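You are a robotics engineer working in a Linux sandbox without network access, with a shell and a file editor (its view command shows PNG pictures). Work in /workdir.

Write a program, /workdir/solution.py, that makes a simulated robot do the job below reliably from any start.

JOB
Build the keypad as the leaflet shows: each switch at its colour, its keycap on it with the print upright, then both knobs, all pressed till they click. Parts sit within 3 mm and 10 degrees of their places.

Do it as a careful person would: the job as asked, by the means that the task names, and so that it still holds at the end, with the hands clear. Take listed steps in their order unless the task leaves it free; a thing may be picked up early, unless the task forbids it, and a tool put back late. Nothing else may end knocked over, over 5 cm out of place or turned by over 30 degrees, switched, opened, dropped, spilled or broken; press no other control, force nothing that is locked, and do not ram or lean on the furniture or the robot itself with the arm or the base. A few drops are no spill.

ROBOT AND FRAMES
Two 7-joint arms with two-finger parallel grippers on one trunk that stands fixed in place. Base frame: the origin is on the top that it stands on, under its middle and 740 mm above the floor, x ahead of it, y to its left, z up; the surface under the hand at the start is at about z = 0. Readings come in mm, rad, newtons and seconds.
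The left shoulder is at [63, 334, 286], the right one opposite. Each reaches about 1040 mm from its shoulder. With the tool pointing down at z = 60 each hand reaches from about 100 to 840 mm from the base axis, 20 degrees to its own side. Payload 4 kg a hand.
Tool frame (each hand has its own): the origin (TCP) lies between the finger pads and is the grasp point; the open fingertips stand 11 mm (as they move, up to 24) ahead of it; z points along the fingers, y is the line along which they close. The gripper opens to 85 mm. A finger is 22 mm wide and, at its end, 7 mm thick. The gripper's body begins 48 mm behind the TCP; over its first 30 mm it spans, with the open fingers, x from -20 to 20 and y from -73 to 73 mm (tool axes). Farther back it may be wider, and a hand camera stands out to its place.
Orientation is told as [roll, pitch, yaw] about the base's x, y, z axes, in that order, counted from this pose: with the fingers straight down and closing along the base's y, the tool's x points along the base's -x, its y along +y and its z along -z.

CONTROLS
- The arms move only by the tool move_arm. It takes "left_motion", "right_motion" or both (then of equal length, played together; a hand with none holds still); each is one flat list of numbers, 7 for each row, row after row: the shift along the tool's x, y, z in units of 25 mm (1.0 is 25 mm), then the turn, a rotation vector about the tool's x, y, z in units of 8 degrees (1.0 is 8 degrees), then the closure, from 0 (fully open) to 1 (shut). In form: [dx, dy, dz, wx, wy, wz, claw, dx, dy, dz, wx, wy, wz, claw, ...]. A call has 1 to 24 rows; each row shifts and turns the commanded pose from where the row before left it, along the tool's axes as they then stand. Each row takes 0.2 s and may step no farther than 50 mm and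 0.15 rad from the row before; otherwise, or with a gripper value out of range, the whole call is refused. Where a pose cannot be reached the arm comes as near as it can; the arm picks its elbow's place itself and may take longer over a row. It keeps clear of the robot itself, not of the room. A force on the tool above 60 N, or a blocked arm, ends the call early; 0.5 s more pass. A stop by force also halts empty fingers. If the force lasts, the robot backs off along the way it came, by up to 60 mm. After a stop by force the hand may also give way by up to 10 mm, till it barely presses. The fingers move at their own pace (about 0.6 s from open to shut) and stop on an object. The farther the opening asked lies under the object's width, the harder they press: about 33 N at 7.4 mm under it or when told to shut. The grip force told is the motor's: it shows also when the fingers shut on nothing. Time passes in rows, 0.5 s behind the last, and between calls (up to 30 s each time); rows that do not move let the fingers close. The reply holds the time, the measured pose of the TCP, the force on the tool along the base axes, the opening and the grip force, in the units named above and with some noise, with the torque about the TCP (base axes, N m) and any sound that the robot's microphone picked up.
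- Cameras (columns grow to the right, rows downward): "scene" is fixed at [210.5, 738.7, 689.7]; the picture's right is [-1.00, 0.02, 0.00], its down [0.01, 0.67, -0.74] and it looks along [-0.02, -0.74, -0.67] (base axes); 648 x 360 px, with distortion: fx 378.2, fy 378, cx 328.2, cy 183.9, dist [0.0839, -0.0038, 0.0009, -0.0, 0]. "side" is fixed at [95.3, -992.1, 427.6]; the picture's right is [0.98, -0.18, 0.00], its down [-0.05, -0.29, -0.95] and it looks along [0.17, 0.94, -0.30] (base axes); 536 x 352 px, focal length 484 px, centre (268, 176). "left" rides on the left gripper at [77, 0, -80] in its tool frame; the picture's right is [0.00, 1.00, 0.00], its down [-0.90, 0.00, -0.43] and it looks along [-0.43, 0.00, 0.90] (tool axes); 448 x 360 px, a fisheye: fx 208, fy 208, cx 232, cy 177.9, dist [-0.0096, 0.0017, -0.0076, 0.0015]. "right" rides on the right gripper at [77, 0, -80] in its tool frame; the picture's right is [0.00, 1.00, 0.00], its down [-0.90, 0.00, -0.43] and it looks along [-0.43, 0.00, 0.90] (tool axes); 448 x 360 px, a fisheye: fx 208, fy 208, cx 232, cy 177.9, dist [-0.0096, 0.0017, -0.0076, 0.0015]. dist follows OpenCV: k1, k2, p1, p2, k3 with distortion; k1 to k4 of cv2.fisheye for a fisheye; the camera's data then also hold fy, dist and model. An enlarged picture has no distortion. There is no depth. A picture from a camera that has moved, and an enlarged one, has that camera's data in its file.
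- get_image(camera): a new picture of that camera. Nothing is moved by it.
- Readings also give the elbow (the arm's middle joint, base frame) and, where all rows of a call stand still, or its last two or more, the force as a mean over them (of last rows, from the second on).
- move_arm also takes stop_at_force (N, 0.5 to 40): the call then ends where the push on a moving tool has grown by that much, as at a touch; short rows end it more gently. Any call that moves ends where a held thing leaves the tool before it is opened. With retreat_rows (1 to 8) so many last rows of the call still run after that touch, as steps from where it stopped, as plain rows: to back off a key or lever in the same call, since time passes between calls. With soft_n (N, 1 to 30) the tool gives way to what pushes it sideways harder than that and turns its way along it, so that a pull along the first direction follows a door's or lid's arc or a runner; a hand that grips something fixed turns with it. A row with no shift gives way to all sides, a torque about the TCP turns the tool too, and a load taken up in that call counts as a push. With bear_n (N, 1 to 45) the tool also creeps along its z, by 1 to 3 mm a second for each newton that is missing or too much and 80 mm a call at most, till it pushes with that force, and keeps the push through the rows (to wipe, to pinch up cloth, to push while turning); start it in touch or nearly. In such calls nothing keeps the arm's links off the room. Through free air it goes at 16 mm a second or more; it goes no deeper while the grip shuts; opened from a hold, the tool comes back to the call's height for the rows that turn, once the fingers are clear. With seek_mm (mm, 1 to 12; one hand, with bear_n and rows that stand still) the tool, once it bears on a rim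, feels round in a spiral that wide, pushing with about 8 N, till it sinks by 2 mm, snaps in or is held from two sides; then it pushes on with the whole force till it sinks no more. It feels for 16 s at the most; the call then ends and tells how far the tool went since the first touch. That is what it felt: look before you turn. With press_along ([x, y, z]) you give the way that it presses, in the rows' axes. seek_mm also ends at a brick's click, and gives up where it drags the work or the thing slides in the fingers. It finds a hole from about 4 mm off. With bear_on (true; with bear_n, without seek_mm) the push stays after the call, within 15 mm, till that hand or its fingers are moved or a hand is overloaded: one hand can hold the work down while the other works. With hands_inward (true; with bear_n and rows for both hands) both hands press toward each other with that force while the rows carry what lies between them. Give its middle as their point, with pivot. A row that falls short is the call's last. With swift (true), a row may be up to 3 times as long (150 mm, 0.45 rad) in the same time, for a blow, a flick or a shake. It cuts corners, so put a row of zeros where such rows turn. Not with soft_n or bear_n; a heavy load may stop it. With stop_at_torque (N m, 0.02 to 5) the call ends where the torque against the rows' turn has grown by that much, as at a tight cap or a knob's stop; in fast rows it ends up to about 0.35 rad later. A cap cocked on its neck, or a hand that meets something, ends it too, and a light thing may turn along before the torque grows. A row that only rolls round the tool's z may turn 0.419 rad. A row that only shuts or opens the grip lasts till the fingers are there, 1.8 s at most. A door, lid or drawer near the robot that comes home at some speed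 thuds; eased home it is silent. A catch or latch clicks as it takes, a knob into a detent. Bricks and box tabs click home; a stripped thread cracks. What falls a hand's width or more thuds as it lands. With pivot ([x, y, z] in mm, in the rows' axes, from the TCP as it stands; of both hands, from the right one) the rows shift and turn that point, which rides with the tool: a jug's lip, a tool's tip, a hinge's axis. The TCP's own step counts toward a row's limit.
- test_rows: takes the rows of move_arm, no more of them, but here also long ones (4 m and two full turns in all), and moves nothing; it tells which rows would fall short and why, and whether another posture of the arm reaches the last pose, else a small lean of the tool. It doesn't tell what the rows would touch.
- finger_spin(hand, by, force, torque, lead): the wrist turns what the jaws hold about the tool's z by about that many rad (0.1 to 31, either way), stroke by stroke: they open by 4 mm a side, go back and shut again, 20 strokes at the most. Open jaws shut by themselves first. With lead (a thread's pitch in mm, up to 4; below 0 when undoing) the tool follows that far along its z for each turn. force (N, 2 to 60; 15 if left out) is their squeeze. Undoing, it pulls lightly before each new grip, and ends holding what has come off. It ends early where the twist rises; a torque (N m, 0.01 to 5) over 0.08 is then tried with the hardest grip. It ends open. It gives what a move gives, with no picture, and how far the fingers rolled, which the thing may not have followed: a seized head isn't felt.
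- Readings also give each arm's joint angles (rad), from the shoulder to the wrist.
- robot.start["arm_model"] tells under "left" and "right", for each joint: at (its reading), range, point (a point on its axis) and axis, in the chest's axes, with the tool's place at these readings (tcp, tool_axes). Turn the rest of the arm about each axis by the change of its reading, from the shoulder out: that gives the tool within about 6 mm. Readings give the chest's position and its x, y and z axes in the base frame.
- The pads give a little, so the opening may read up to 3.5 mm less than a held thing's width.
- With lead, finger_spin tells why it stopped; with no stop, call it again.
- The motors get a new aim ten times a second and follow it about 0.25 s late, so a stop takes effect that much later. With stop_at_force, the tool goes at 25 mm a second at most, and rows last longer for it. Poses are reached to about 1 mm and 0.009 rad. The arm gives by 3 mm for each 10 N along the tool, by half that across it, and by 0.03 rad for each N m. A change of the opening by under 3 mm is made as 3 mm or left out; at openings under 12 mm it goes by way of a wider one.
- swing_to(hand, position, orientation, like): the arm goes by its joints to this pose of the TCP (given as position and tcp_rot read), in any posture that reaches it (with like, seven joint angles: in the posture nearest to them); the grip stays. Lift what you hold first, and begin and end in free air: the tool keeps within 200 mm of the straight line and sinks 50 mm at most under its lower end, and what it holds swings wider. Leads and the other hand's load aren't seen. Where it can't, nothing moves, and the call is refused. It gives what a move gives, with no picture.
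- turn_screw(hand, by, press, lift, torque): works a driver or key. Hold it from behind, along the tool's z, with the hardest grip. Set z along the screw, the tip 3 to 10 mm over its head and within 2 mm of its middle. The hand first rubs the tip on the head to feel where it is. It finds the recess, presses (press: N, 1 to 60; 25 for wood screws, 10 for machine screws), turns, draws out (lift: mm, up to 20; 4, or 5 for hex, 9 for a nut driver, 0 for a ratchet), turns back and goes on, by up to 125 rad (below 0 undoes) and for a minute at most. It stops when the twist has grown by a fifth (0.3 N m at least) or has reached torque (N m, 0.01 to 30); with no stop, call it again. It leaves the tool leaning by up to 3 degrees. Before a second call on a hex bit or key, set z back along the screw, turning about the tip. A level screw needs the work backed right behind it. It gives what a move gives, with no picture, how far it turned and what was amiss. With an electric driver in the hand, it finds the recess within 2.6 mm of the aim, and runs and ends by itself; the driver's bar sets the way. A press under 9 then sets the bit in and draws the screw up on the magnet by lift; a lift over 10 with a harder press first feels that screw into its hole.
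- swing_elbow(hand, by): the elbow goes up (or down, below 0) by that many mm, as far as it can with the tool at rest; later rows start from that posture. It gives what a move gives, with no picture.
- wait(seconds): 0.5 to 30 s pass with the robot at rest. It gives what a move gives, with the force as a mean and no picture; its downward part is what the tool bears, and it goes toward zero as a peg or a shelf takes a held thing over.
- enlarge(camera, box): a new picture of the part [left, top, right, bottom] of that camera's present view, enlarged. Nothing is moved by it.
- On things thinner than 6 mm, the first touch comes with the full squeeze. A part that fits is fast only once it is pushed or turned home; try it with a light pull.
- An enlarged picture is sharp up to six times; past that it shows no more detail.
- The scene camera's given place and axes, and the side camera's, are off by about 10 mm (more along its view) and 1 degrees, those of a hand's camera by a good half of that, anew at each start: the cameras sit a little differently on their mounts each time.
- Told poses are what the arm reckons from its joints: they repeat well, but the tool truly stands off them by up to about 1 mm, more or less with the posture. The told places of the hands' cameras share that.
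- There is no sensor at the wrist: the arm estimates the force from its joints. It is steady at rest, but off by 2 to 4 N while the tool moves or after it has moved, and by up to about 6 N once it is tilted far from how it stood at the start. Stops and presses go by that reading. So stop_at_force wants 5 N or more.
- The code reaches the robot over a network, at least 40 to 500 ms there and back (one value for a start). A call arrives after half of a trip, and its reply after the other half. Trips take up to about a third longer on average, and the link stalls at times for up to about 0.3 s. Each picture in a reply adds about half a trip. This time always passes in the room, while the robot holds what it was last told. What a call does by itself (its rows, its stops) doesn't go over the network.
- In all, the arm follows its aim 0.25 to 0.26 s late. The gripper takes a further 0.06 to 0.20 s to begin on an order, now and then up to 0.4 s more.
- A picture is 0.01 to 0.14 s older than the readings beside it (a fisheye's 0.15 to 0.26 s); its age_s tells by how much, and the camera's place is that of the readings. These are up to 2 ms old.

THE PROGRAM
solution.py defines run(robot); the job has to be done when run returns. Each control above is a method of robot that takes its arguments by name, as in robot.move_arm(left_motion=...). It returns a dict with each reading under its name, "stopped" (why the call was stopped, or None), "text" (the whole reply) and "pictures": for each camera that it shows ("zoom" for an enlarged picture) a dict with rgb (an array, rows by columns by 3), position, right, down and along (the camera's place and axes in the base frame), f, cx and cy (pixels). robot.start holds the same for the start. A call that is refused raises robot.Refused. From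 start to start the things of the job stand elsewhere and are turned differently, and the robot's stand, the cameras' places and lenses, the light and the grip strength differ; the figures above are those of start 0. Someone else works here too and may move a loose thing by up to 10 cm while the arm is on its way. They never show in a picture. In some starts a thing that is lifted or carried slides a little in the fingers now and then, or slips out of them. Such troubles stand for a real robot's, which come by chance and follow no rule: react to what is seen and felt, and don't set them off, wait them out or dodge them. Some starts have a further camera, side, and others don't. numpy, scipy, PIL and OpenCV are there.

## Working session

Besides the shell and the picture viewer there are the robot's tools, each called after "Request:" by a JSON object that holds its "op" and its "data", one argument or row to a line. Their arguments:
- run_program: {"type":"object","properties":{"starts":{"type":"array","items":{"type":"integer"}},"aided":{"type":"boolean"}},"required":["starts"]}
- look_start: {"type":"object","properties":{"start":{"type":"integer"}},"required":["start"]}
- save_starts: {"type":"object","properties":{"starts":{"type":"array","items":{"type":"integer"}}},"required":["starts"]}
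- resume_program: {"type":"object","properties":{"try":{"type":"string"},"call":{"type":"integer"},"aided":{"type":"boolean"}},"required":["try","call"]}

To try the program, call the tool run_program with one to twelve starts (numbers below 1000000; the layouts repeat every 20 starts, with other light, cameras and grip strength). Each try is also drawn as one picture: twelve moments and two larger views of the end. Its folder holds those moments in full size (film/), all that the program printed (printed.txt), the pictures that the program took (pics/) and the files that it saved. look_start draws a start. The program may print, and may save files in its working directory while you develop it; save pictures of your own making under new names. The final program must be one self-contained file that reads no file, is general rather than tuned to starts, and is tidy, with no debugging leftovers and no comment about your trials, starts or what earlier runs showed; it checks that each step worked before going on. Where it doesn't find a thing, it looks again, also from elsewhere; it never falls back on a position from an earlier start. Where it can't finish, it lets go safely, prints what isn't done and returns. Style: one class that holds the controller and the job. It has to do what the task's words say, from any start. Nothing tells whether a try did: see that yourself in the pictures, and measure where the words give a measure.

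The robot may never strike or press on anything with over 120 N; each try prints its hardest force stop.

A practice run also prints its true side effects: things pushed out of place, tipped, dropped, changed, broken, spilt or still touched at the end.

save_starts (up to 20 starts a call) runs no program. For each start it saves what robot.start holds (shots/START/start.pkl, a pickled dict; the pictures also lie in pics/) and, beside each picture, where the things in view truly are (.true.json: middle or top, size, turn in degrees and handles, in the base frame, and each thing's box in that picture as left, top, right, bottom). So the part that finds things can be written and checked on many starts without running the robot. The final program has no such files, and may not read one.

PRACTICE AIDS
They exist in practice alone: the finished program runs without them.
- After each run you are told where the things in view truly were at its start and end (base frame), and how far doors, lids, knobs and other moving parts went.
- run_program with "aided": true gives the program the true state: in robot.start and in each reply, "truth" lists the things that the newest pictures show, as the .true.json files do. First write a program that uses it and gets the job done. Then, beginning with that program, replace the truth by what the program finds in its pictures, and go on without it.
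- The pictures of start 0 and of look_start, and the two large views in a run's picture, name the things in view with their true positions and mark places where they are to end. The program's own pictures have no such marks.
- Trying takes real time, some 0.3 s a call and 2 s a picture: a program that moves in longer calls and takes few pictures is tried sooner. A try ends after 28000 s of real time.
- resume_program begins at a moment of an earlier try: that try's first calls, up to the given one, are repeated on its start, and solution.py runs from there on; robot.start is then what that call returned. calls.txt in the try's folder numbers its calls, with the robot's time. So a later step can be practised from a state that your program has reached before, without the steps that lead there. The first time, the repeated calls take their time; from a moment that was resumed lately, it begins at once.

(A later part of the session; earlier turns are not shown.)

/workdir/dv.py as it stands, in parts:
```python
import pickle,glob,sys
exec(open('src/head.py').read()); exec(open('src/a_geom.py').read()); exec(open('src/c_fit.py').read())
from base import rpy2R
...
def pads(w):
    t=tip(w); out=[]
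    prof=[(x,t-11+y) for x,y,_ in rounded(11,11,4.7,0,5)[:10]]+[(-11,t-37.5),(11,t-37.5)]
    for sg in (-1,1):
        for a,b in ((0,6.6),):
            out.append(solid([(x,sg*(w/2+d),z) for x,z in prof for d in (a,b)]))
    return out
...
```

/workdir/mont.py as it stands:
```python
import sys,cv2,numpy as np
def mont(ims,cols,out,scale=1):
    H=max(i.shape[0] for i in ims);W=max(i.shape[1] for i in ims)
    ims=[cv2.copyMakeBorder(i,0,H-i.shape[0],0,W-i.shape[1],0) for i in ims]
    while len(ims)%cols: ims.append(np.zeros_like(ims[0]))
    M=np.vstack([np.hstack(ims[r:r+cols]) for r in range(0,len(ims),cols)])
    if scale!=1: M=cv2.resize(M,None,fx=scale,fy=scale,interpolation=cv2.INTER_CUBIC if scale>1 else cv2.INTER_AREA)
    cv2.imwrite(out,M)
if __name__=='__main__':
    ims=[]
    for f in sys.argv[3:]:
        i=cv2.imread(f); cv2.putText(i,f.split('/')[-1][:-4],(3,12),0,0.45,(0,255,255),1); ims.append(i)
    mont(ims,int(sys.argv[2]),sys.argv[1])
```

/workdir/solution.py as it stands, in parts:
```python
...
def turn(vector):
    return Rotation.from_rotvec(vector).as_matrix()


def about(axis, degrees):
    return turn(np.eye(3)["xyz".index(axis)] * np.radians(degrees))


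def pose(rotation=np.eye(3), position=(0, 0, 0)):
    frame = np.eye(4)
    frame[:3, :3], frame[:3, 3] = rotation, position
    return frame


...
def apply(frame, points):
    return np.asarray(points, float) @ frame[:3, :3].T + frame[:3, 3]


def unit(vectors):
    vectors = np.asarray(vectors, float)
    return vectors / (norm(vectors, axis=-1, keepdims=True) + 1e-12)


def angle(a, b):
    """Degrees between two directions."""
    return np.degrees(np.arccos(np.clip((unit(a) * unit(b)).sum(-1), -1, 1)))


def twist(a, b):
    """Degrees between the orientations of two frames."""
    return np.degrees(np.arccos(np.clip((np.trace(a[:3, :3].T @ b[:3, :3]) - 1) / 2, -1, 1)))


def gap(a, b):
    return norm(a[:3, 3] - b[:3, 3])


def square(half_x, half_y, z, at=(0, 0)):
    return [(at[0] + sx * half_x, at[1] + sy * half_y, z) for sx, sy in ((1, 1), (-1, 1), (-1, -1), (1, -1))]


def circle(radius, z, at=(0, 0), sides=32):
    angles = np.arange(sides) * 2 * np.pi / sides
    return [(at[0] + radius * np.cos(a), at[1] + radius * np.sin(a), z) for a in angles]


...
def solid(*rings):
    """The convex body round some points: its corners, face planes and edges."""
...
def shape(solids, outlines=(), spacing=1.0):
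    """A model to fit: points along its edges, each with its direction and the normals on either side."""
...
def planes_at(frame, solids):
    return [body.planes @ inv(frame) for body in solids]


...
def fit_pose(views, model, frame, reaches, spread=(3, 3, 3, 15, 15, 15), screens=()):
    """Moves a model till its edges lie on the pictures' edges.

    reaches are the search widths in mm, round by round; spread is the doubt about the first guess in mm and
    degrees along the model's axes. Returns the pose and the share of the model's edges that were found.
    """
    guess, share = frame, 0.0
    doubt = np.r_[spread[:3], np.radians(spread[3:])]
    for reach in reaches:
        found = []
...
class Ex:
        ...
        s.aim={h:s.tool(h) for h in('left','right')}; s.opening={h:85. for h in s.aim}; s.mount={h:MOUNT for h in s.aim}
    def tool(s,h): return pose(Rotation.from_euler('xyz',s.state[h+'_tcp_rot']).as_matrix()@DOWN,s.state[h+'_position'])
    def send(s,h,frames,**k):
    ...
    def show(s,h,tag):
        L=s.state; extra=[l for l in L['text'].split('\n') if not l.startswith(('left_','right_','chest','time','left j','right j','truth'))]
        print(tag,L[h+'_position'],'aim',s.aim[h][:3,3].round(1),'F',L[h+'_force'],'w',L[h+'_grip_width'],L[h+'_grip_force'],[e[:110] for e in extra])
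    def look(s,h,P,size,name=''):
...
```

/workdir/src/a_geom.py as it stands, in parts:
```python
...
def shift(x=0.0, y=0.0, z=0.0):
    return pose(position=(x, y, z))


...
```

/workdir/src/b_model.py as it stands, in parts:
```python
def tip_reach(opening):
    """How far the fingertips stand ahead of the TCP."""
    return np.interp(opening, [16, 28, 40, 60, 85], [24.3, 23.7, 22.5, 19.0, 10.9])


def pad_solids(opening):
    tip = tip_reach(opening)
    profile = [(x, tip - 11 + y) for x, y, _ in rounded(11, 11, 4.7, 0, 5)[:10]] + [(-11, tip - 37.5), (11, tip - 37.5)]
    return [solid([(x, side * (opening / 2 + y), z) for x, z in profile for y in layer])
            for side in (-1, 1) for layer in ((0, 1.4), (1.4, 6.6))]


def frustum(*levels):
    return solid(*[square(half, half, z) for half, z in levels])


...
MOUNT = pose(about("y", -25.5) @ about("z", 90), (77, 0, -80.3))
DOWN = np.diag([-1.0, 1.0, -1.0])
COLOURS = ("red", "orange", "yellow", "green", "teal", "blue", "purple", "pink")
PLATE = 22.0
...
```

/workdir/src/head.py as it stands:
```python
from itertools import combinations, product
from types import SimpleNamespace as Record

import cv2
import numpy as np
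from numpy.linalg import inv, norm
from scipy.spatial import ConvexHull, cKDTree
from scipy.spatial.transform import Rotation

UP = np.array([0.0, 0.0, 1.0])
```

View /workdir/v/m.png

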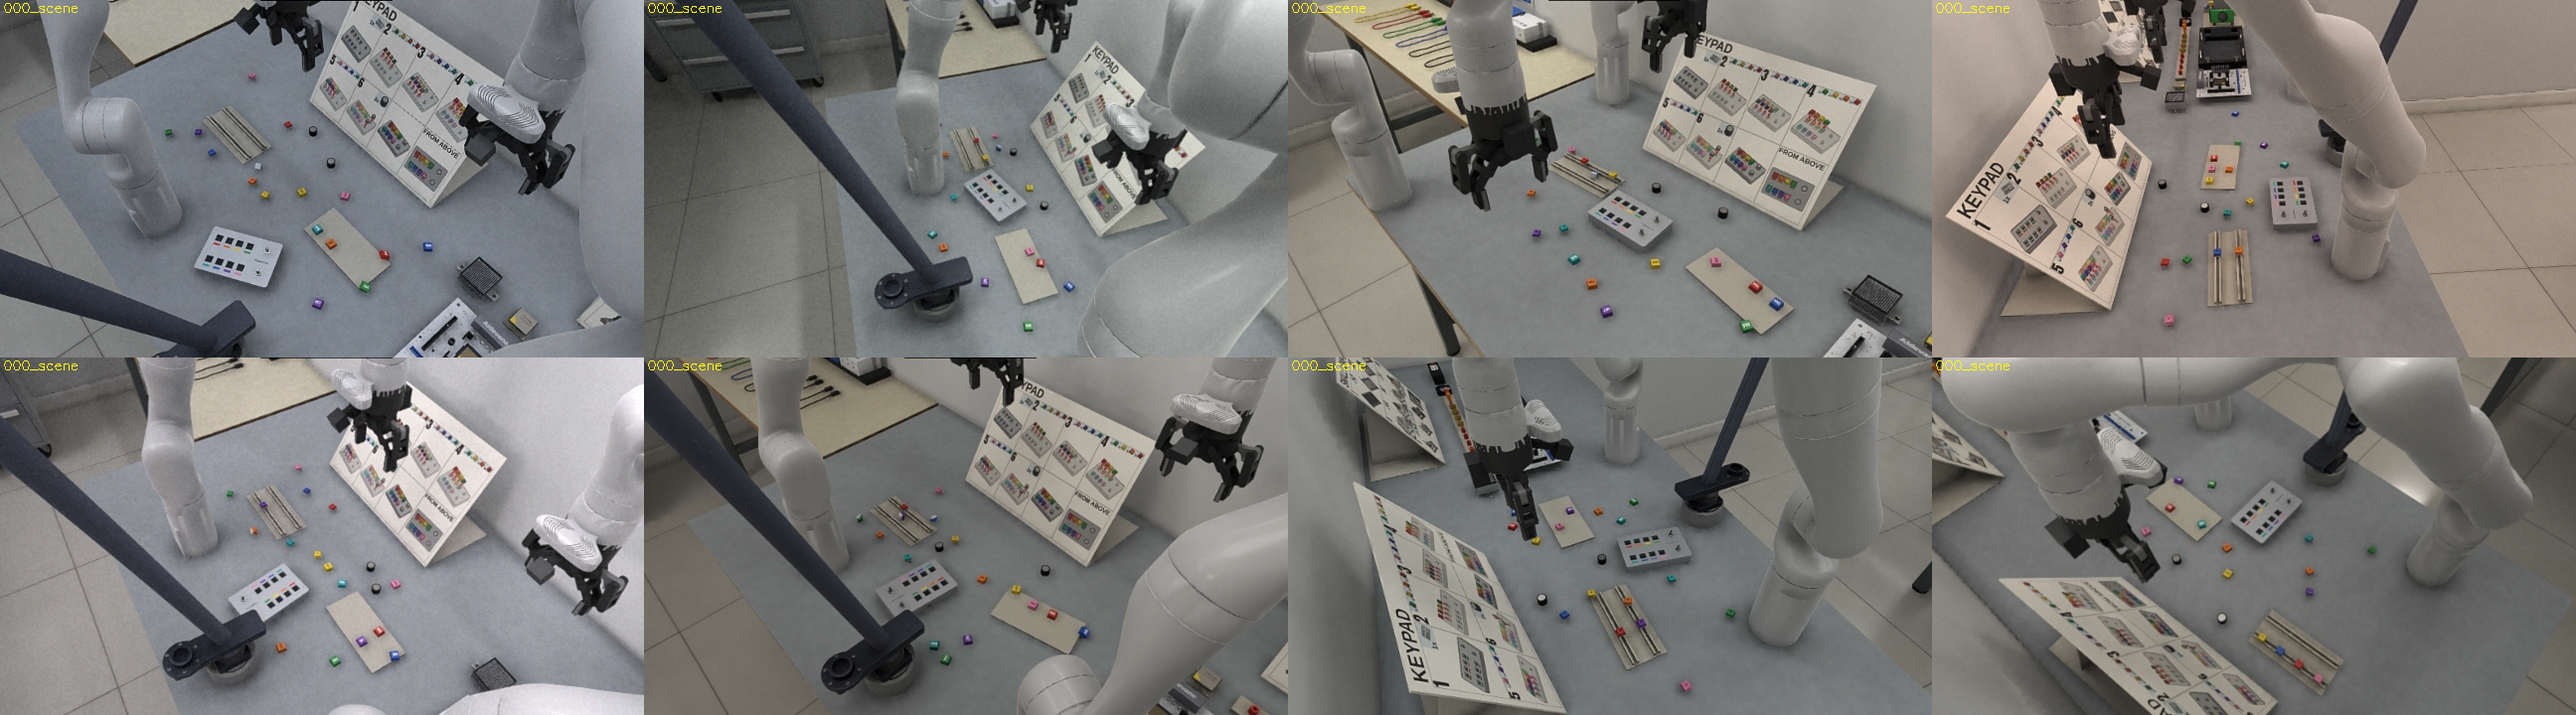

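```bash
cd /workdir && python - <<'E'
s=open('src/head.py').read()
s=s.replace("from itertools import combinations, product\n","from functools import lru_cache\nfrom itertools import combinations, islice, product\n")
open('src/head.py','w').write(s)
E
cat > src/e_plan.py <<'E'
def obstacle(body, frame=np.eye(4), margin=0.0):
    corners = apply(frame, body.corners)
    planes = body.planes @ inv(frame) - [0, 0, 0, margin]
    return Record(planes=planes, low=corners.min(0) - margin, high=corners.max(0) + margin)


@lru_cache(maxsize=None)
def hand_points(opening, closed):
    """Points all over a hand whose pads move between two openings, with the room that each of them needs."""
    groups = [(pad_solids(width), 2.5, 0.7) for width in {opening, (opening + closed) / 2, closed}]
    groups += [(link_solids(opening), 6, 2.5), (HAND_BODY, 20, 6)]
    points = [shape(solids, spacing=spacing).marks[:, 0] for solids, spacing, _ in groups]
    room = np.concatenate([np.full(len(some), group[2]) for some, group in zip(points, groups)])
    points = np.vstack(points)
    keep = np.unique((points / 1.5).round(), axis=0, return_index=True)[1]
    return points[keep], room[keep]


def clearance(points, room, obstacles, enough=10.0):
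    """The least spare room between some points and the table or any obstacle."""
    least = min(enough, (points[:, 2] - room).min())
    reach = enough + room.max()
    low, high = points.min(0) - reach, points.max(0) + reach
    for body in obstacles:
        if least >= 0 and (body.low < high).all() and (body.high > low).all():
            near = ((points > body.low - reach) & (points < body.high + reach)).all(1)
            if near.any():
                distance = (points[near] @ body.planes[:, :3].T + body.planes[:, 3]).max(1)
                least = min(least, (distance - room[near]).min())
    return least


def wrap(degrees):
    return (degrees + 180) % 360 - 180


def heading(vector):
    return np.degrees(np.arctan2(vector[1], vector[0]))


def swing(a, b):
    """The shortest turn from one direction to another, as a rotation vector."""
    return unit(np.cross(a, b)) * np.radians(angle(a, b))


def tool_at(position, yaw, lean=(0, 0, 0)):
    """A tool pose whose camera stands toward the yaw, leaning by a rotation vector."""
    return pose(turn(lean) @ about("z", yaw + 180) @ DOWN, position)


def posture(shoulder, tool):
    """A tool pose as the arm sees it: wrist place, lean, bearing from the shoulder, and roll from that bearing."""
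    wrist = apply(tool, (0, 0, -WRIST))
    lean = swing(-UP, tool[:3, 2])
    bearing = heading(wrist - shoulder)
    return Record(wrist=wrist, lean=lean, bearing=bearing, roll=wrap(heading(turn(-lean) @ tool[:3, 0]) - bearing))


def strain(shoulder, tool):
    """How awkward a pose is for an arm; infinite out of its reach."""
    held = posture(shoulder, tool)
    span = held.wrist - shoulder
    stretch, way = norm(span), unit(span)
    if not 248 < stretch < 728 or norm(span[:2]) < 100:
        return np.inf
    along = (UPPER_ARM ** 2 - FOREARM ** 2 + stretch ** 2) / (2 * stretch)
    elbow = way * along + unit(UP - way * way[2]) * np.sqrt(max(UPPER_ARM ** 2 - along ** 2, 0))
    bend = angle(span - elbow, tool[:3, 2])
    if bend > 114:
        return np.inf
    excess = np.array([(abs(held.roll) - 110) / 35, (310 - stretch) / 40, (stretch - 620) / 70, (bend - 90) / 20])
    return (np.maximum(excess, 0) ** 2).sum() + (norm(held.lean) / 0.6) ** 2


def between(a, b, step, degrees):
    """Poses along the straight way from one pose to another, that one included."""
    count = max(1, int(np.ceil(max(gap(a, b) / step, twist(a, b) / degrees))))
    spin = Rotation.from_matrix(a[:3, :3].T @ b[:3, :3]).as_rotvec()
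    return [pose(a[:3, :3] @ turn(spin * t), a[:3, 3] * (1 - t) + b[:3, 3] * t)
            for t in np.arange(1, count + 1) / count]


def subdivide(start, path, step=42, degrees=8):
    return [frame for a, b in zip([start, *path], path) for frame in between(a, b, step, degrees)]


def transit(shoulder, start, goal, rolls, height, bow):
    """A way up to a height, across and down, that rolls the wrist as given and keeps it off the shoulder."""
    first, last = posture(shoulder, start), posture(shoulder, goal)
    heights = max(start[2, 3], height), max(goal[2, 3], height)
    count = int(np.clip(np.ceil(max(abs(rolls[1] - rolls[0]) / 45, gap(start, goal) / 130)), 2, 7))
    path = []
    for t in np.linspace(0, 1, count + 1):
        def blend(a, b):
            return a * (1 - t) + b * t
        span = (blend(first.wrist, last.wrist) - shoulder + bow * min(1, 3 * t, 3 - 3 * t))[:2]
        least = min(275, blend(*(norm((end.wrist - shoulder)[:2]) for end in (first, last))))
        span = unit(span) * max(norm(span), least)
        frame = tool_at((0, 0, blend(*heights)), heading(span) + blend(*rolls), blend(first.lean, last.lean))
        frame[:2, 3] = shoulder[:2] + span + frame[:2, 2] * WRIST
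        path.append(frame)
    return [frame for frame, end in zip(path, [start, *[None] * (count - 1), goal])
            if end is None or gap(frame, end) > 2] + [goal]


def motion_rows(start, frames, opening):
    rows = []
    for a, b in zip([start, *frames], frames):
        step = inv(a) @ b
        rows += [*step[:3, 3] / 25, *Rotation.from_matrix(step[:3, :3]).as_rotvec(degrees=True) / 8, 1 - opening / WIDE]
    return [float(value) for value in rows]
E
python - <<'E'
s=open('/workdir/src/b_model.py').read()
s=s.replace('''def frustum(''','''def link_solids(opening):
    """The links behind the pads."""
    half, tip = opening / 2, tip_reach(opening)
    profile = [(11, half + 6.6, tip - 13), (11, half + 15, tip - 20), (13.5, half + 30, tip - 45),
               (19.5, half + 1, tip - 39), (19.5, half + 13, tip - 39), (20, 5, -62), (14, 60 + half * 0.3, -62)]
    return [solid([(front * x, side * y, z) for x, y, z in profile for front in (-1, 1)]) for side in (-1, 1)]


def frustum(''')
s=s.replace('''COLOURS = ''','''WIDE = 85.0
WRIST, UPPER_ARM, FOREARM = 309.0, 421.0, 314.0
SHOULDERS = {"left": np.array([60.0, 330.0, 286.0]), "right": np.array([60.0, -330.0, 286.0])}
HAND_BODY = [solid(square(20, 73, -52), square(20, 73, -100)),
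             solid(circle(40, -80, sides=8), circle(50, -160, sides=8), circle(60, -WRIST - 40, sides=8)),
             solid(square(45, 28, -68, (65, 0)), square(45, 28, -200, (65, 0)))]

COLOURS = ''')
open('/workdir/src/b_model.py','w').write(s)
E
cat > src/g_arm.py <<'E'
class KeypadBuilder:
    """Drives the two arms and builds the keypad with them."""

    def __init__(self, robot):
        self.robot = robot
        self.state = robot.start
        self.arms = [self.new_arm(side) for side in SHOULDERS]
        self.fixtures = list(ROBOT_BODY)
        self.wall = None

    def new_arm(self, side):
        model = self.robot.start["arm_model"][side]
        arm = Record(side=side, shoulder=SHOULDERS[side], mount=MOUNT, white=np.ones(3), opening=WIDE, load=None,
                     roll_sign=np.sign(model["axis"][6][2] * -model["tool_axes"][2][2]), readings=3, parked=False)
        arm.aim = self.tool(arm)
        return arm

    # Moving

    def tool(self, arm):
        rotation = Rotation.from_euler("xyz", self.state[arm.side + "_tcp_rot"]).as_matrix()
        return pose(rotation @ DOWN, self.state[arm.side + "_position"])

    def width(self, arm):
        return self.state[arm.side + "_grip_width"]

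    def roll(self, arm):
        """The wrist's roll as posture() counts it, on the side of its end stop that the joint is on."""
        joint = arm.roll_sign * np.degrees(self.state[arm.side + "_joint angles"][6])
        return joint + wrap(posture(arm.shoulder, arm.aim).roll - joint)

    def play(self, arm, frames, **options):
        """Runs the tool through closely spaced poses. Tells whether it came to the last one."""
        arm.parked = False
        for first in range(0, len(frames), 24):
            batch = frames[first:first + 24]
            rows = motion_rows(arm.aim, batch, arm.opening)
            self.state = self.robot.move_arm(**{arm.side + "_motion": rows}, **options)
            arm.aim, reached = batch[-1], self.tool(arm)
            if self.state["stopped"] or gap(arm.aim, reached) > 3 or twist(arm.aim, reached) > 2:
                arm.aim, arm.readings = reached, 1
                return False
        arm.readings += 1
        error = inv(arm.aim) @ reached
        gain = max(1 / arm.readings, 0.25)
        arm.aim = arm.aim @ pose(turn(gain * Rotation.from_matrix(error[:3, :3]).as_rotvec()), gain * error[:3, 3])
        return True

    def follow(self, arm, path, **options):
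        return self.play(arm, subdivide(arm.aim, path) + path[-1:], **options)

    def set_grip(self, arm, opening):
        if opening != arm.opening:
            arm.opening = opening
            self.play(arm, [arm.aim])

    def in_reach(self, arm, path):
        try:
            reply = self.robot.test_rows(**{arm.side + "_motion": motion_rows(arm.aim, path, arm.opening)})
        except self.robot.Refused:
            return False
        self.last_test = reply["text"]
        return "fall short" not in reply["text"]

    def obstacles(self, but=None):
        return self.fixtures

    def routes(self, arm, start, roll, goal, load=None):
        """Ways between two poses that touch nothing, the lowest first; one for each way round the wrist's stop."""
        points, room = hand_points(28, 28) if load or arm.opening < 40 else hand_points(WIDE, WIDE)
        if load:
            cargo = apply(load.held, load.part.kind.model.corners)
            points, room = np.vstack([points, cargo]), np.r_[room, np.zeros(len(cargo))]
        obstacles = self.obstacles(but=load and load.part)
        needed = min(8, *(clearance(apply(end, points), room, obstacles) - 1 for end in (start, goal)))
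        final = posture(arm.shoulder, goal).roll
        inward = unit([280, 0, 0] - (start[:3, 3] + goal[:3, 3]) / 2 * [1, 1, 0])
        for final in [final] + [final - np.copysign(360, final)] * int(abs(final) > 120):
            for height, bow in product((90, 150, 240, 350), (0, 90)):
                path = transit(arm.shoulder, start, goal, (roll, final), height, inward * bow)
                if all(strain(arm.shoulder, frame) < np.inf for frame in path[:-1]) and all(
                        clearance(apply(frame, points), room, obstacles) >= needed
                        for frame in subdivide(start, path, 25, 15)):
                    yield path, final
                    if height > 90 or bow:
                        break

    def travel(self, arm, goal):
        """Brings the tool to a pose through free air."""
        for path, _ in self.routes(arm, arm.aim, self.roll(arm), goal, arm.load):
            if self.in_reach(arm, path):
                return self.follow(arm, path, **({} if arm.load else {}))
        return False

    # Looking

    def picture(self, arm, centre, half):
        """An enlarged picture round a pixel of a hand's camera."""
        lens = self.robot.start["pictures"][arm.side]
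        size = np.array(lens["rgb"].shape[1::-1])
        half = int(np.clip(half, 37, size.min() // 2))
        centre = np.clip(np.round(centre), half, size - half).astype(int)
        zoom = self.robot.enlarge(camera=arm.side, box=[*(centre - half).tolist(), *(centre + half).tolist()])
        return new_view(zoom["pictures"]["zoom"], self.tool(arm), self.width(arm), arm)

    def look(self, arm, point, size):
        """An enlarged picture of so many mm round a point."""
        lens = self.robot.start["pictures"][arm.side]
        local = apply(inv(self.tool(arm) @ arm.mount), point)
        centre = (lens["cx"], lens["cy"]) + unit(local[:2]) * lens["f"] * np.radians(angle(local, UP))
        return self.picture(arm, centre, lens["f"] * np.arctan(size / 2 / norm(local)))
E
cat >> src/b_model.py <<'E'
E
cat >> src/e_plan.py <<'E'


ROBOT_BODY = [obstacle(solid(circle(42, 0, sides=12), circle(42, 75, sides=12)))] + [
    obstacle(solid(circle(48, 0, at, 12), circle(48, 330, at, 12))) for at in SHOULDERS.values()]
E
cat > src/d_see.py <<'E'
def new_view(picture, tool, opening, arm):
    """A picture with its camera's place and with what of the hand stands in its way."""
    light = cv2.GaussianBlur((picture["rgb"].astype(np.float32) / 255) ** 1.6, (0, 0), 0.7)
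    fingers = pad_solids(opening) + link_solids(opening) + HAND_BODY[:1]
    return Record(rgb=picture["rgb"], light=light, f=picture["f"], centre=np.array([picture["cx"], picture["cy"]]),
                  tool=tool, camera=tool @ arm.mount, fingers=fingers, screens=planes_at(tool, fingers),
                  arm=arm, opening=opening)
E
cat > exp3.py <<'E'
import pickle
def run(robot):
    k=KeypadBuilder(robot); n=0; L,R=k.arms; out=[]
    def keep(v,tag): out.append(dict(tag=tag,rgb=v.rgb,f=v.f,cx=v.centre[0],cy=v.centre[1],tool=v.tool,opening=v.opening,side=v.arm.side))
    def st(arm,y,tilt):
        F=tool_at((0,0,0),0,(0,-np.radians(tilt),0)); F[:3,3]=np.array([250,y,630])+F[:3,2]*WRIST; return F
    order=sorted(k.arms,key=lambda a:abs(a.aim[1,3]))
    for a in order:
        s=np.sign(a.shoulder[1]); print(a.side,k.roll(a),k.travel(a,st(a,s*250,0)),k.last_test[:100])
    for a in k.arms:
        s=np.sign(a.shoulder[1])
        for y,tilt in ((250,0),(110,0),(110,40),(250,40)):
            ok=k.travel(a,st(a,s*y,tilt)); print(a.side,y,tilt,ok,k.last_test[:100],k.state[a.side+'_elbow'],k.roll(a))
            for u in product((80,224,368),(80,190)): keep(k.picture(a,u,80),'tile')
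            if y==110:
                for sg in(-1,1): keep(k.look(a,apply(k.tool(a),[0,sg*45,-8]),65),'cal')
    pickle.dump(out,open('survey.pkl','wb'))
E
cat > mk.sh <<'E'
#!/bin/bash
cd /workdir; for f in src/*.py "$@"; do :; done
python - "$@" <<'P'
import sys,glob
fs=['src/head.py']+sorted(f for f in glob.glob('src/*.py') if 'head' not in f)+sys.argv[1:]
out=''
for f in fs:
    t=open(f).read().strip('\n')
    out+=('' if not out else '\n\n' if t.startswith('    ') else '\n\n\n')+t
open('solution.py','w').write(out+'\n')
P
E
chmod +x mk.sh; ./mk.sh exp3.py; python -c "import solution"; python - <<'E'
import pickle
d=pickle.load(open('/workdir/shots/0/start.pkl','rb')); print({k:v for k,v in d['pictures']['left'].items() if k!='rgb'})
E
```

```text
{'position': array([298.9, -27.9, 341.9]), 'right': array([-0.0013,  1.    ,  0.0012]), 'down': array([9.016e-01, 7.000e-04, 4.326e-01]), 'along': array([ 0.4326,  0.0016, -0.9016]), 'f': 208.0, 'cx': 232.0, 'cy': 177.9, 'fy': 208.0, 'dist': array([-0.0096,  0.0017, -0.0076,  0.0015]), 'model': 'fisheye', 'age_s': 0.202}
```

Request:
{"op": "run_program", "data": {
  "starts": [2,5]
}}

```text
start 2: the program ran to its end; ended at 30 s after 78 calls; force stops 0; side effects: none; picture: runs/008_start2/film.png
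truly, at the start (base frame, mm): keypad case middle [216.0, 222.0, 18.0], turned -71.0 degrees; red key switch middle [237.0, 430.0, 18.0], turned -103.0 degrees; red keycap middle [249.0, 7.0, 11.0], turned 60.0 degrees; orange key switch middle [136.0, 409.0, 9.0], turned 86.0 degrees; orange keycap middle [47.0, 117.0, 5.0], turned -92.0 degrees; yellow key switch middle [237.0, 354.0, 18.0], turned -90.0 degrees; yellow keycap middle [318.0, 223.0, 5.0], turned 73.0 degrees; green key switch middle [64.0, 410.0, 9.0], turned 162.0 degrees; green keycap middle [164.0, -113.0, 5.0], turned 165.0 degrees; teal key switch middle [113.0, 251.0, 9.0], turned 95.0 degrees; teal keycap middle [32.0, 161.0, 5.0], turned 30.0 degrees; blue key switch middle [292.0, 389.0, 8.0], turned -154.0 degrees; blue keycap middle [286.0, -61.0, 5.0], turned 111.0 degrees; purple key switch middle [150.0, 540.0, 9.0], turned 103.0 degrees; purple keycap middle [112.0, 4.0, 5.0], turned -113.0 degrees; pink key switch middle [300.0, 441.0, 9.0], turned 153.0 degrees
truly, at the end (base frame, mm): keypad case middle [216.0, 222.0, 18.0], turned -71.0 degrees; red key switch middle [237.0, 430.0, 18.0], turned -103.0 degrees; red keycap middle [249.0, 7.0, 11.0], turned 60.0 degrees; orange key switch middle [136.0, 409.0, 9.0], turned 86.0 degrees; orange keycap middle [47.0, 117.0, 5.0], turned -92.0 degrees; yellow key switch middle [237.0, 354.0, 18.0], turned -90.0 degrees; yellow keycap middle [318.0, 223.0, 5.0], turned 73.0 degrees; green key switch middle [64.0, 410.0, 9.0], turned 162.0 degrees; green keycap middle [164.0, -113.0, 5.0], turned 165.0 degrees; teal key switch middle [113.0, 251.0, 9.0], turned 95.0 degrees; teal keycap middle [32.0, 161.0, 5.0], turned 30.0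 degrees; blue key switch middle [292.0, 389.0, 8.0], turned -154.0 degrees; blue keycap middle [286.0, -61.0, 5.0], turned 111.0 degrees; purple key switch middle [150.0, 540.0, 9.0], turned 103.0 degrees; purple keycap middle [112.0, 4.0, 5.0], turned -113.0 degrees; pink key switch middle [300.0, 441.0, 9.0], turned 153.0 degrees
right 133.7622302816452 True every row is in reach
left 160.46957531041426 True every row is in reach
left 250 0 True every row is in reach [-12.3, 412.2, 692.1] 22.897900503092725
left 110 0 True every row is in reach [56.1, 344.0, 706.2] 49.12749192747523
left 110 40 True every row is in reach [54.0, 345.2, 705.9] 49.14597810588904
left 250 40 True every row is in reach [-12.9, 412.9, 692.0] 22.711026338539348
right 250 0 True every row is in reach [-21.0, -397.0, 693.0] -22.814250147691375
right 110 0 True every row is in reach [54.0, -343.1, 706.0] -49.26651298747896
right 110 40 True every row is in reach [53.0, -344.0, 706.1] -49.182711573038546
right 250 40 True every row is in reach [-20.9, -400.0, 693.0] -22.835548047176644

start 5: the program ran to its end; ended at 38 s after 78 calls; force stops 0; side effects: none; picture: runs/008_start5/film.png
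truly, at the start (base frame, mm): keypad case middle [482.0, -4.0, 18.0], turned 6.0 degrees; red key switch middle [266.0, 53.0, 18.0], turned 8.0 degrees; red keycap middle [753.0, 42.0, 11.0], turned -2.0 degrees; orange key switch middle [271.0, -102.0, 9.0], turned 128.0 degrees; orange keycap middle [550.0, -163.0, 5.0], turned 63.0 degrees; yellow key switch middle [353.0, 65.0, 18.0], turned 8.0 degrees; yellow keycap middle [595.0, -46.0, 5.0], turned -127.0 degrees; green key switch middle [100.0, 25.0, 9.0], turned -158.0 degrees; green keycap middle [789.0, -34.0, 8.0], turned -123.0 degrees; teal key switch middle [407.0, -117.0, 9.0], turned -103.0 degrees; teal keycap middle [482.0, -150.0, 5.0], turned -93.0 degrees; blue key switch middle [317.0, 41.0, 12.0], turned -161.0 degrees; blue keycap middle [797.0, 38.0, 11.0], turned -1.0 degrees; purple key switch middle [381.0, -165.0, 9.0], turned 40.0 degrees; purple keycap middle [612.0, -182.0, 5.0], turned -112.0 degrees; pink key switch middle [206.0, 62.0, 13.0], turned 156.0 degrees
truly, at the end (base frame, mm): keypad case middle [482.0, -4.0, 18.0], turned 6.0 degrees; red key switch middle [266.0, 53.0, 18.0], turned 8.0 degrees; red keycap middle [753.0, 42.0, 11.0], turned -2.0 degrees; orange key switch middle [271.0, -102.0, 9.0], turned 128.0 degrees; orange keycap middle [550.0, -163.0, 5.0], turned 63.0 degrees; yellow key switch middle [353.0, 65.0, 18.0], turned 8.0 degrees; yellow keycap middle [595.0, -46.0, 5.0], turned -127.0 degrees; green key switch middle [100.0, 25.0, 9.0], turned -158.0 degrees; green keycap middle [789.0, -34.0, 8.0], turned -123.0 degrees; teal key switch middle [407.0, -117.0, 9.0], turned -103.0 degrees; teal keycap middle [482.0, -150.0, 5.0], turned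 -93.0 degrees; blue key switch middle [317.0, 41.0, 12.0], turned -161.0 degrees; blue keycap middle [797.0, 38.0, 11.0], turned -1.0 degrees; purple key switch middle [381.0, -165.0, 9.0], turned 40.0 degrees; purple keycap middle [612.0, -182.0, 5.0], turned -112.0 degrees; pink key switch middle [206.0, 62.0, 13.0], turned 156.0 degrees
left -154.50398340347766 True every row is in reach
right 171.7617971243609 True every row is in reach
left 250 0 True every row is in reach [-55.1, 301.0, 690.1] 22.848589492146154
left 110 0 True every row is in reach [45.1, 336.0, 705.9] 49.15882147251126
left 110 40 True every row is in reach [45.8, 335.9, 705.9] 49.27446011803808
left 250 40 True every row is in reach [-49.9, 326.2, 692.2] 22.75374028147384
right 250 0 True every row is in reach [-59.1, -267.1, 684.0] -22.855118811095192
right 110 0 True every row is in reach [7.9, -297.0, 702.0] -49.19973043771757
right 110 40 True every row is in reach [-28.1, -243.1, 688.0] -49.07722281505546
right 250 40 True every row is in reach [-57.0, -285.0, 687.9] -22.792809243577107
```

```bash
cd /workdir; python - <<'E'
import pickle,cv2,numpy as np
from mont import mont
d=pickle.load(open('runs/008_start5/survey.pkl','rb')); t=[p for p in d if p['tag']=='tile']
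print([(p['rgb'].shape[:2],round(p['f']),round(p['cx']),round(p['cy'])) for p in t[:6]])
ims=[]
for i in (0,2,5,6):
    a=t[6*i:6*i+6]; ims.append([a[j]['rgb'][:,:,::-1] for j in (0,2,4,1,3,5)])
o=[]
for r in (0,2): o+=ims[r][:3]+ims[r+1][:3]+ims[r][3:]+ims[r+1][3:]
mont(o,6,'v/m.png',0.7)
E
```

```text
[((448, 448), 218, 467, 467), ((448, 448), 104, 224, 224), ((448, 448), 370, 249, 480), ((448, 448), 511, 249, 186), ((448, 448), 218, -20, 467), ((448, 448), 163, 98, 98)]
```

View /workdir/v/m.png

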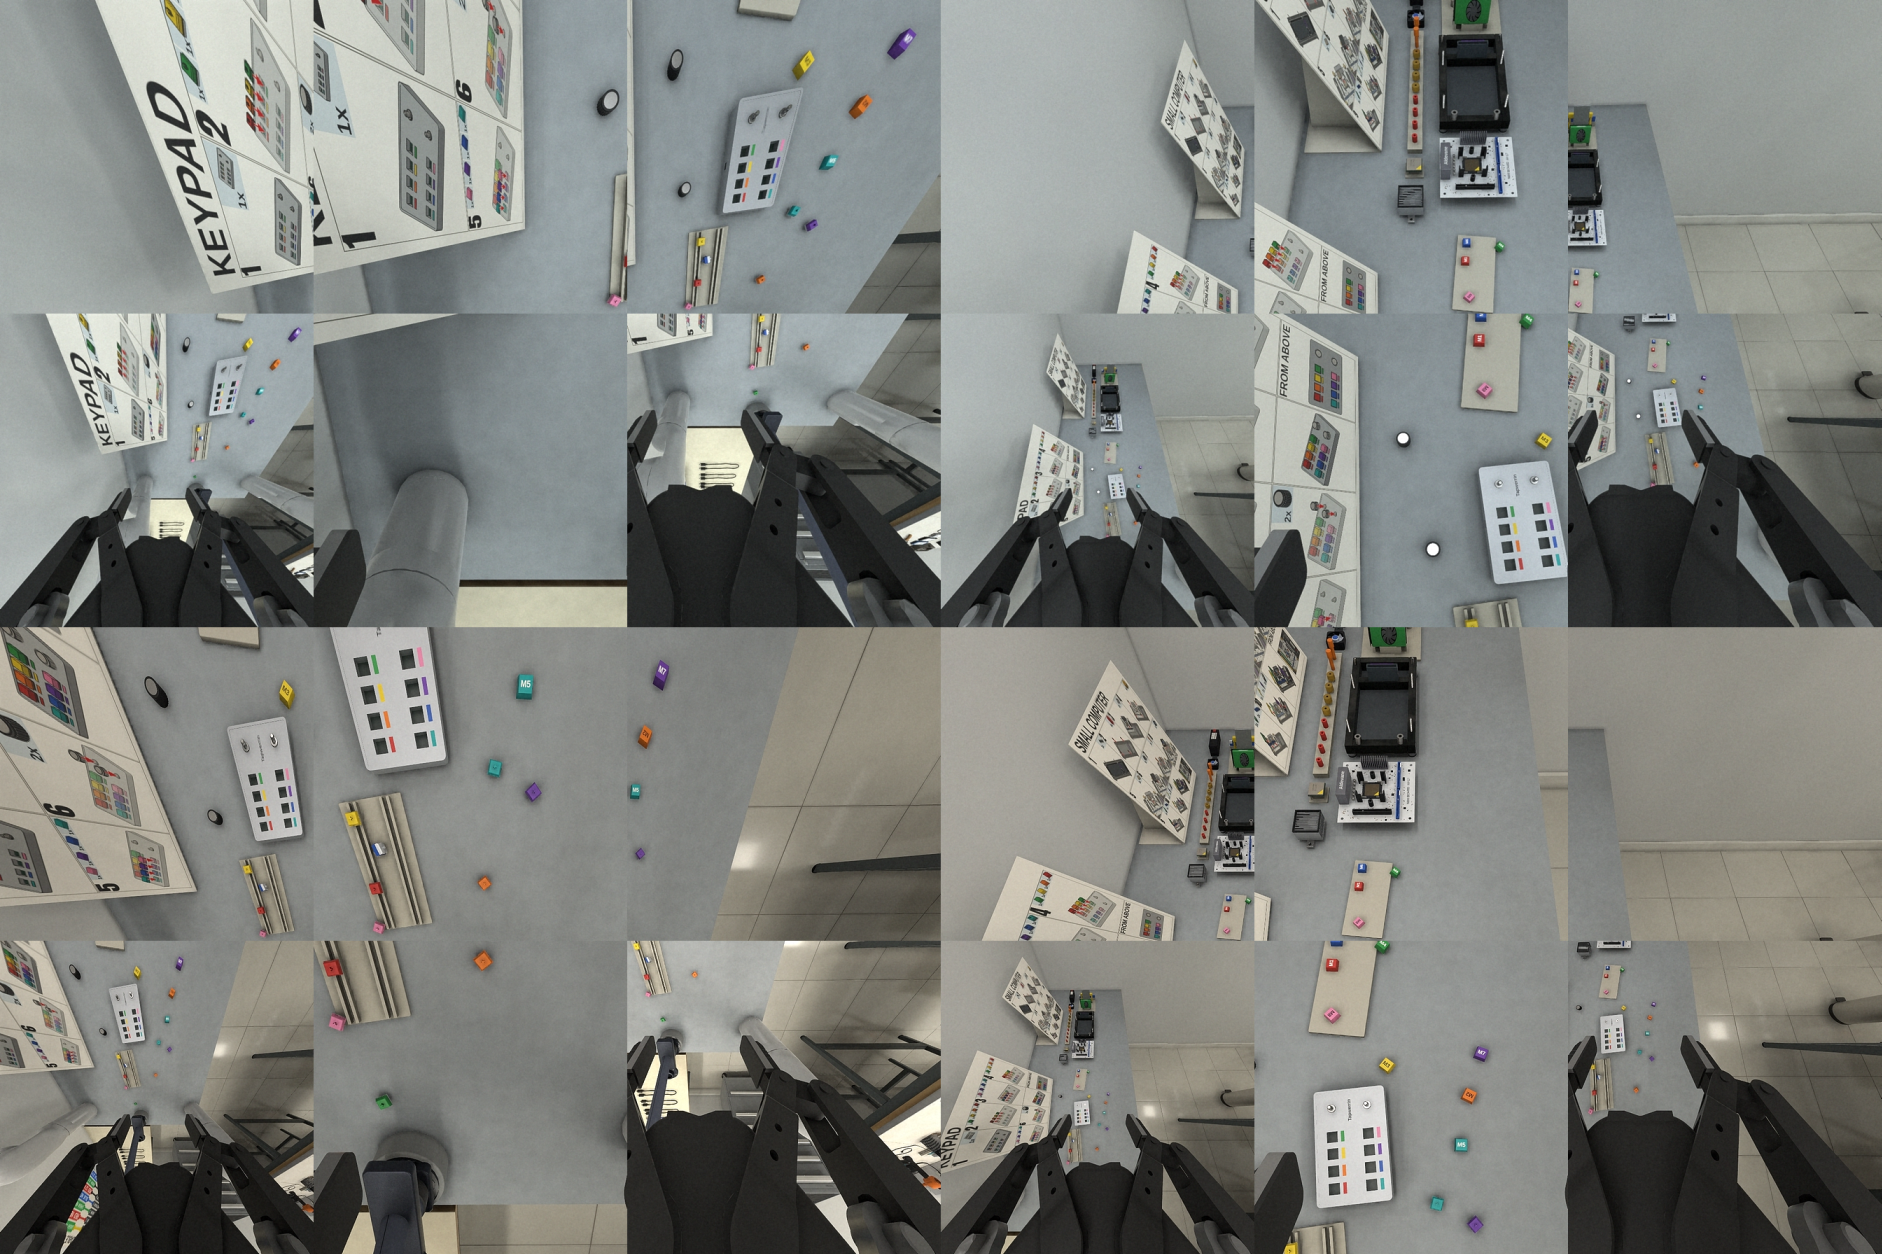

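View /workdir/runs/008_start5/film.png

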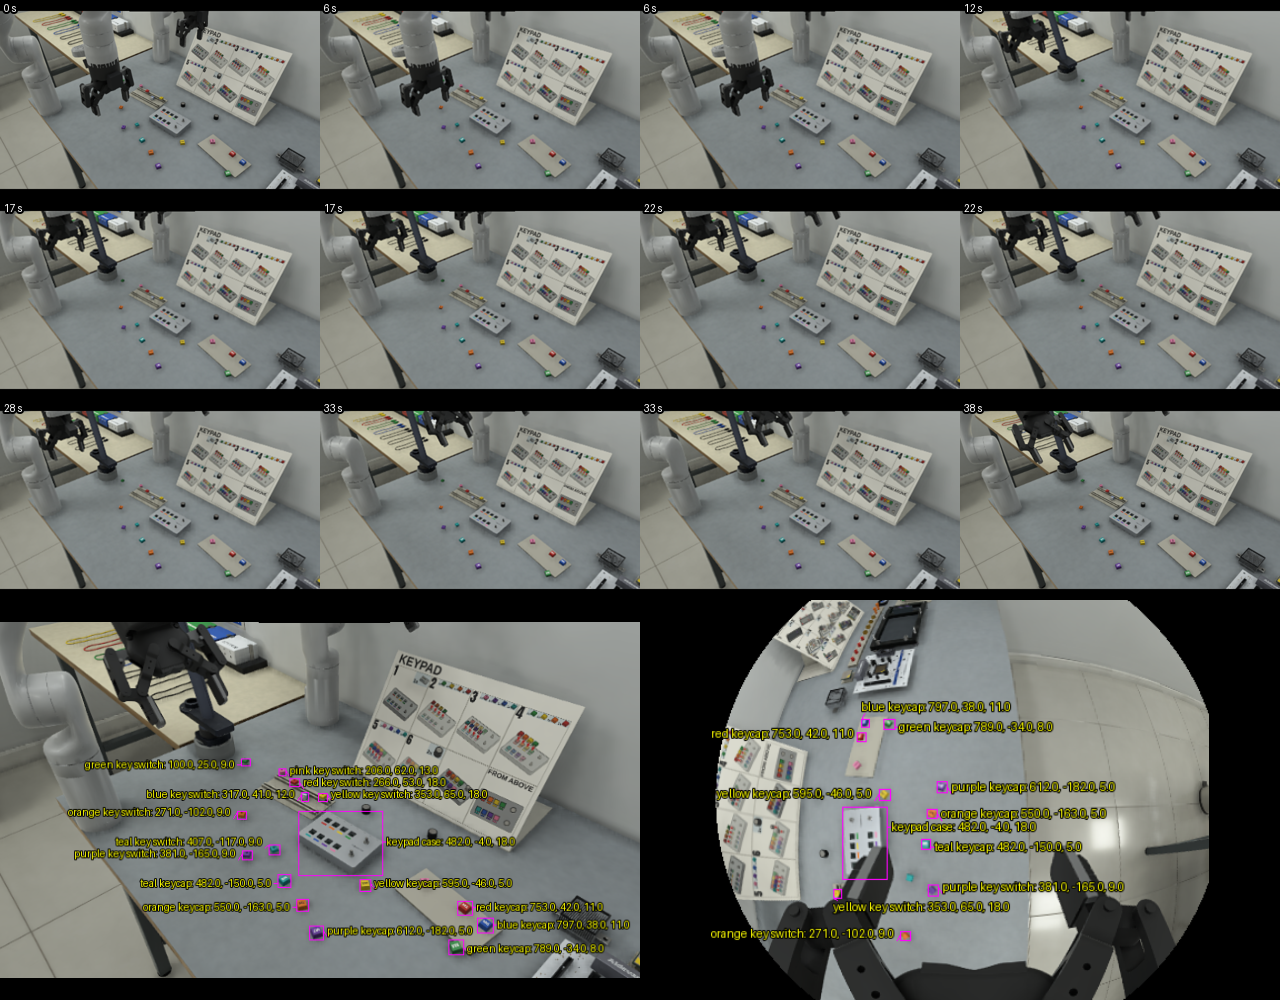

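```bash
cd /workdir && cat > exp3.py <<'E'
import pickle
def run(robot):
    k=KeypadBuilder(robot); n=0; L,R=k.arms; out=[]
    def keep(v,tag): out.append(dict(tag=tag,rgb=v.rgb,f=v.f,cx=v.centre[0],cy=v.centre[1],tool=v.tool,opening=v.opening,side=v.arm.side))
    def st(arm,y,tilt):
        F=tool_at((0,0,0),0,(0,-np.radians(tilt),0)); F[:3,3]=np.array([330,y,680])+F[:3,2]*WRIST; return F
    order=sorted(k.arms,key=lambda a:-abs(a.aim[1,3]))
    for a in order:
        k.follow(a,[shift(z=370-a.aim[2,3])@a.aim])
        s=np.sign(a.shoulder[1]); print(a.side,k.roll(a),k.travel(a,st(a,s*210,-15)),k.last_test[:100])
    for a in k.arms:
        s=np.sign(a.shoulder[1])
        for y,tilt in ((210,-15),(80,-15),(80,30),(210,30)):
            ok=k.travel(a,st(a,s*y,tilt)); print(a.side,y,tilt,ok,k.last_test[:100],k.state[a.side+'_elbow'],k.roll(a))
            for u in product((122,232,342),(62,165)): keep(k.picture(a,u,60),'tile')
            if y==80:
                for sg in(-1,1): keep(k.look(a,apply(k.tool(a),[0,sg*45,-8]),65),'cal')
    pickle.dump(out,open('survey.pkl','wb'))
E
./mk.sh exp3.py
```

```text
(no output)
```

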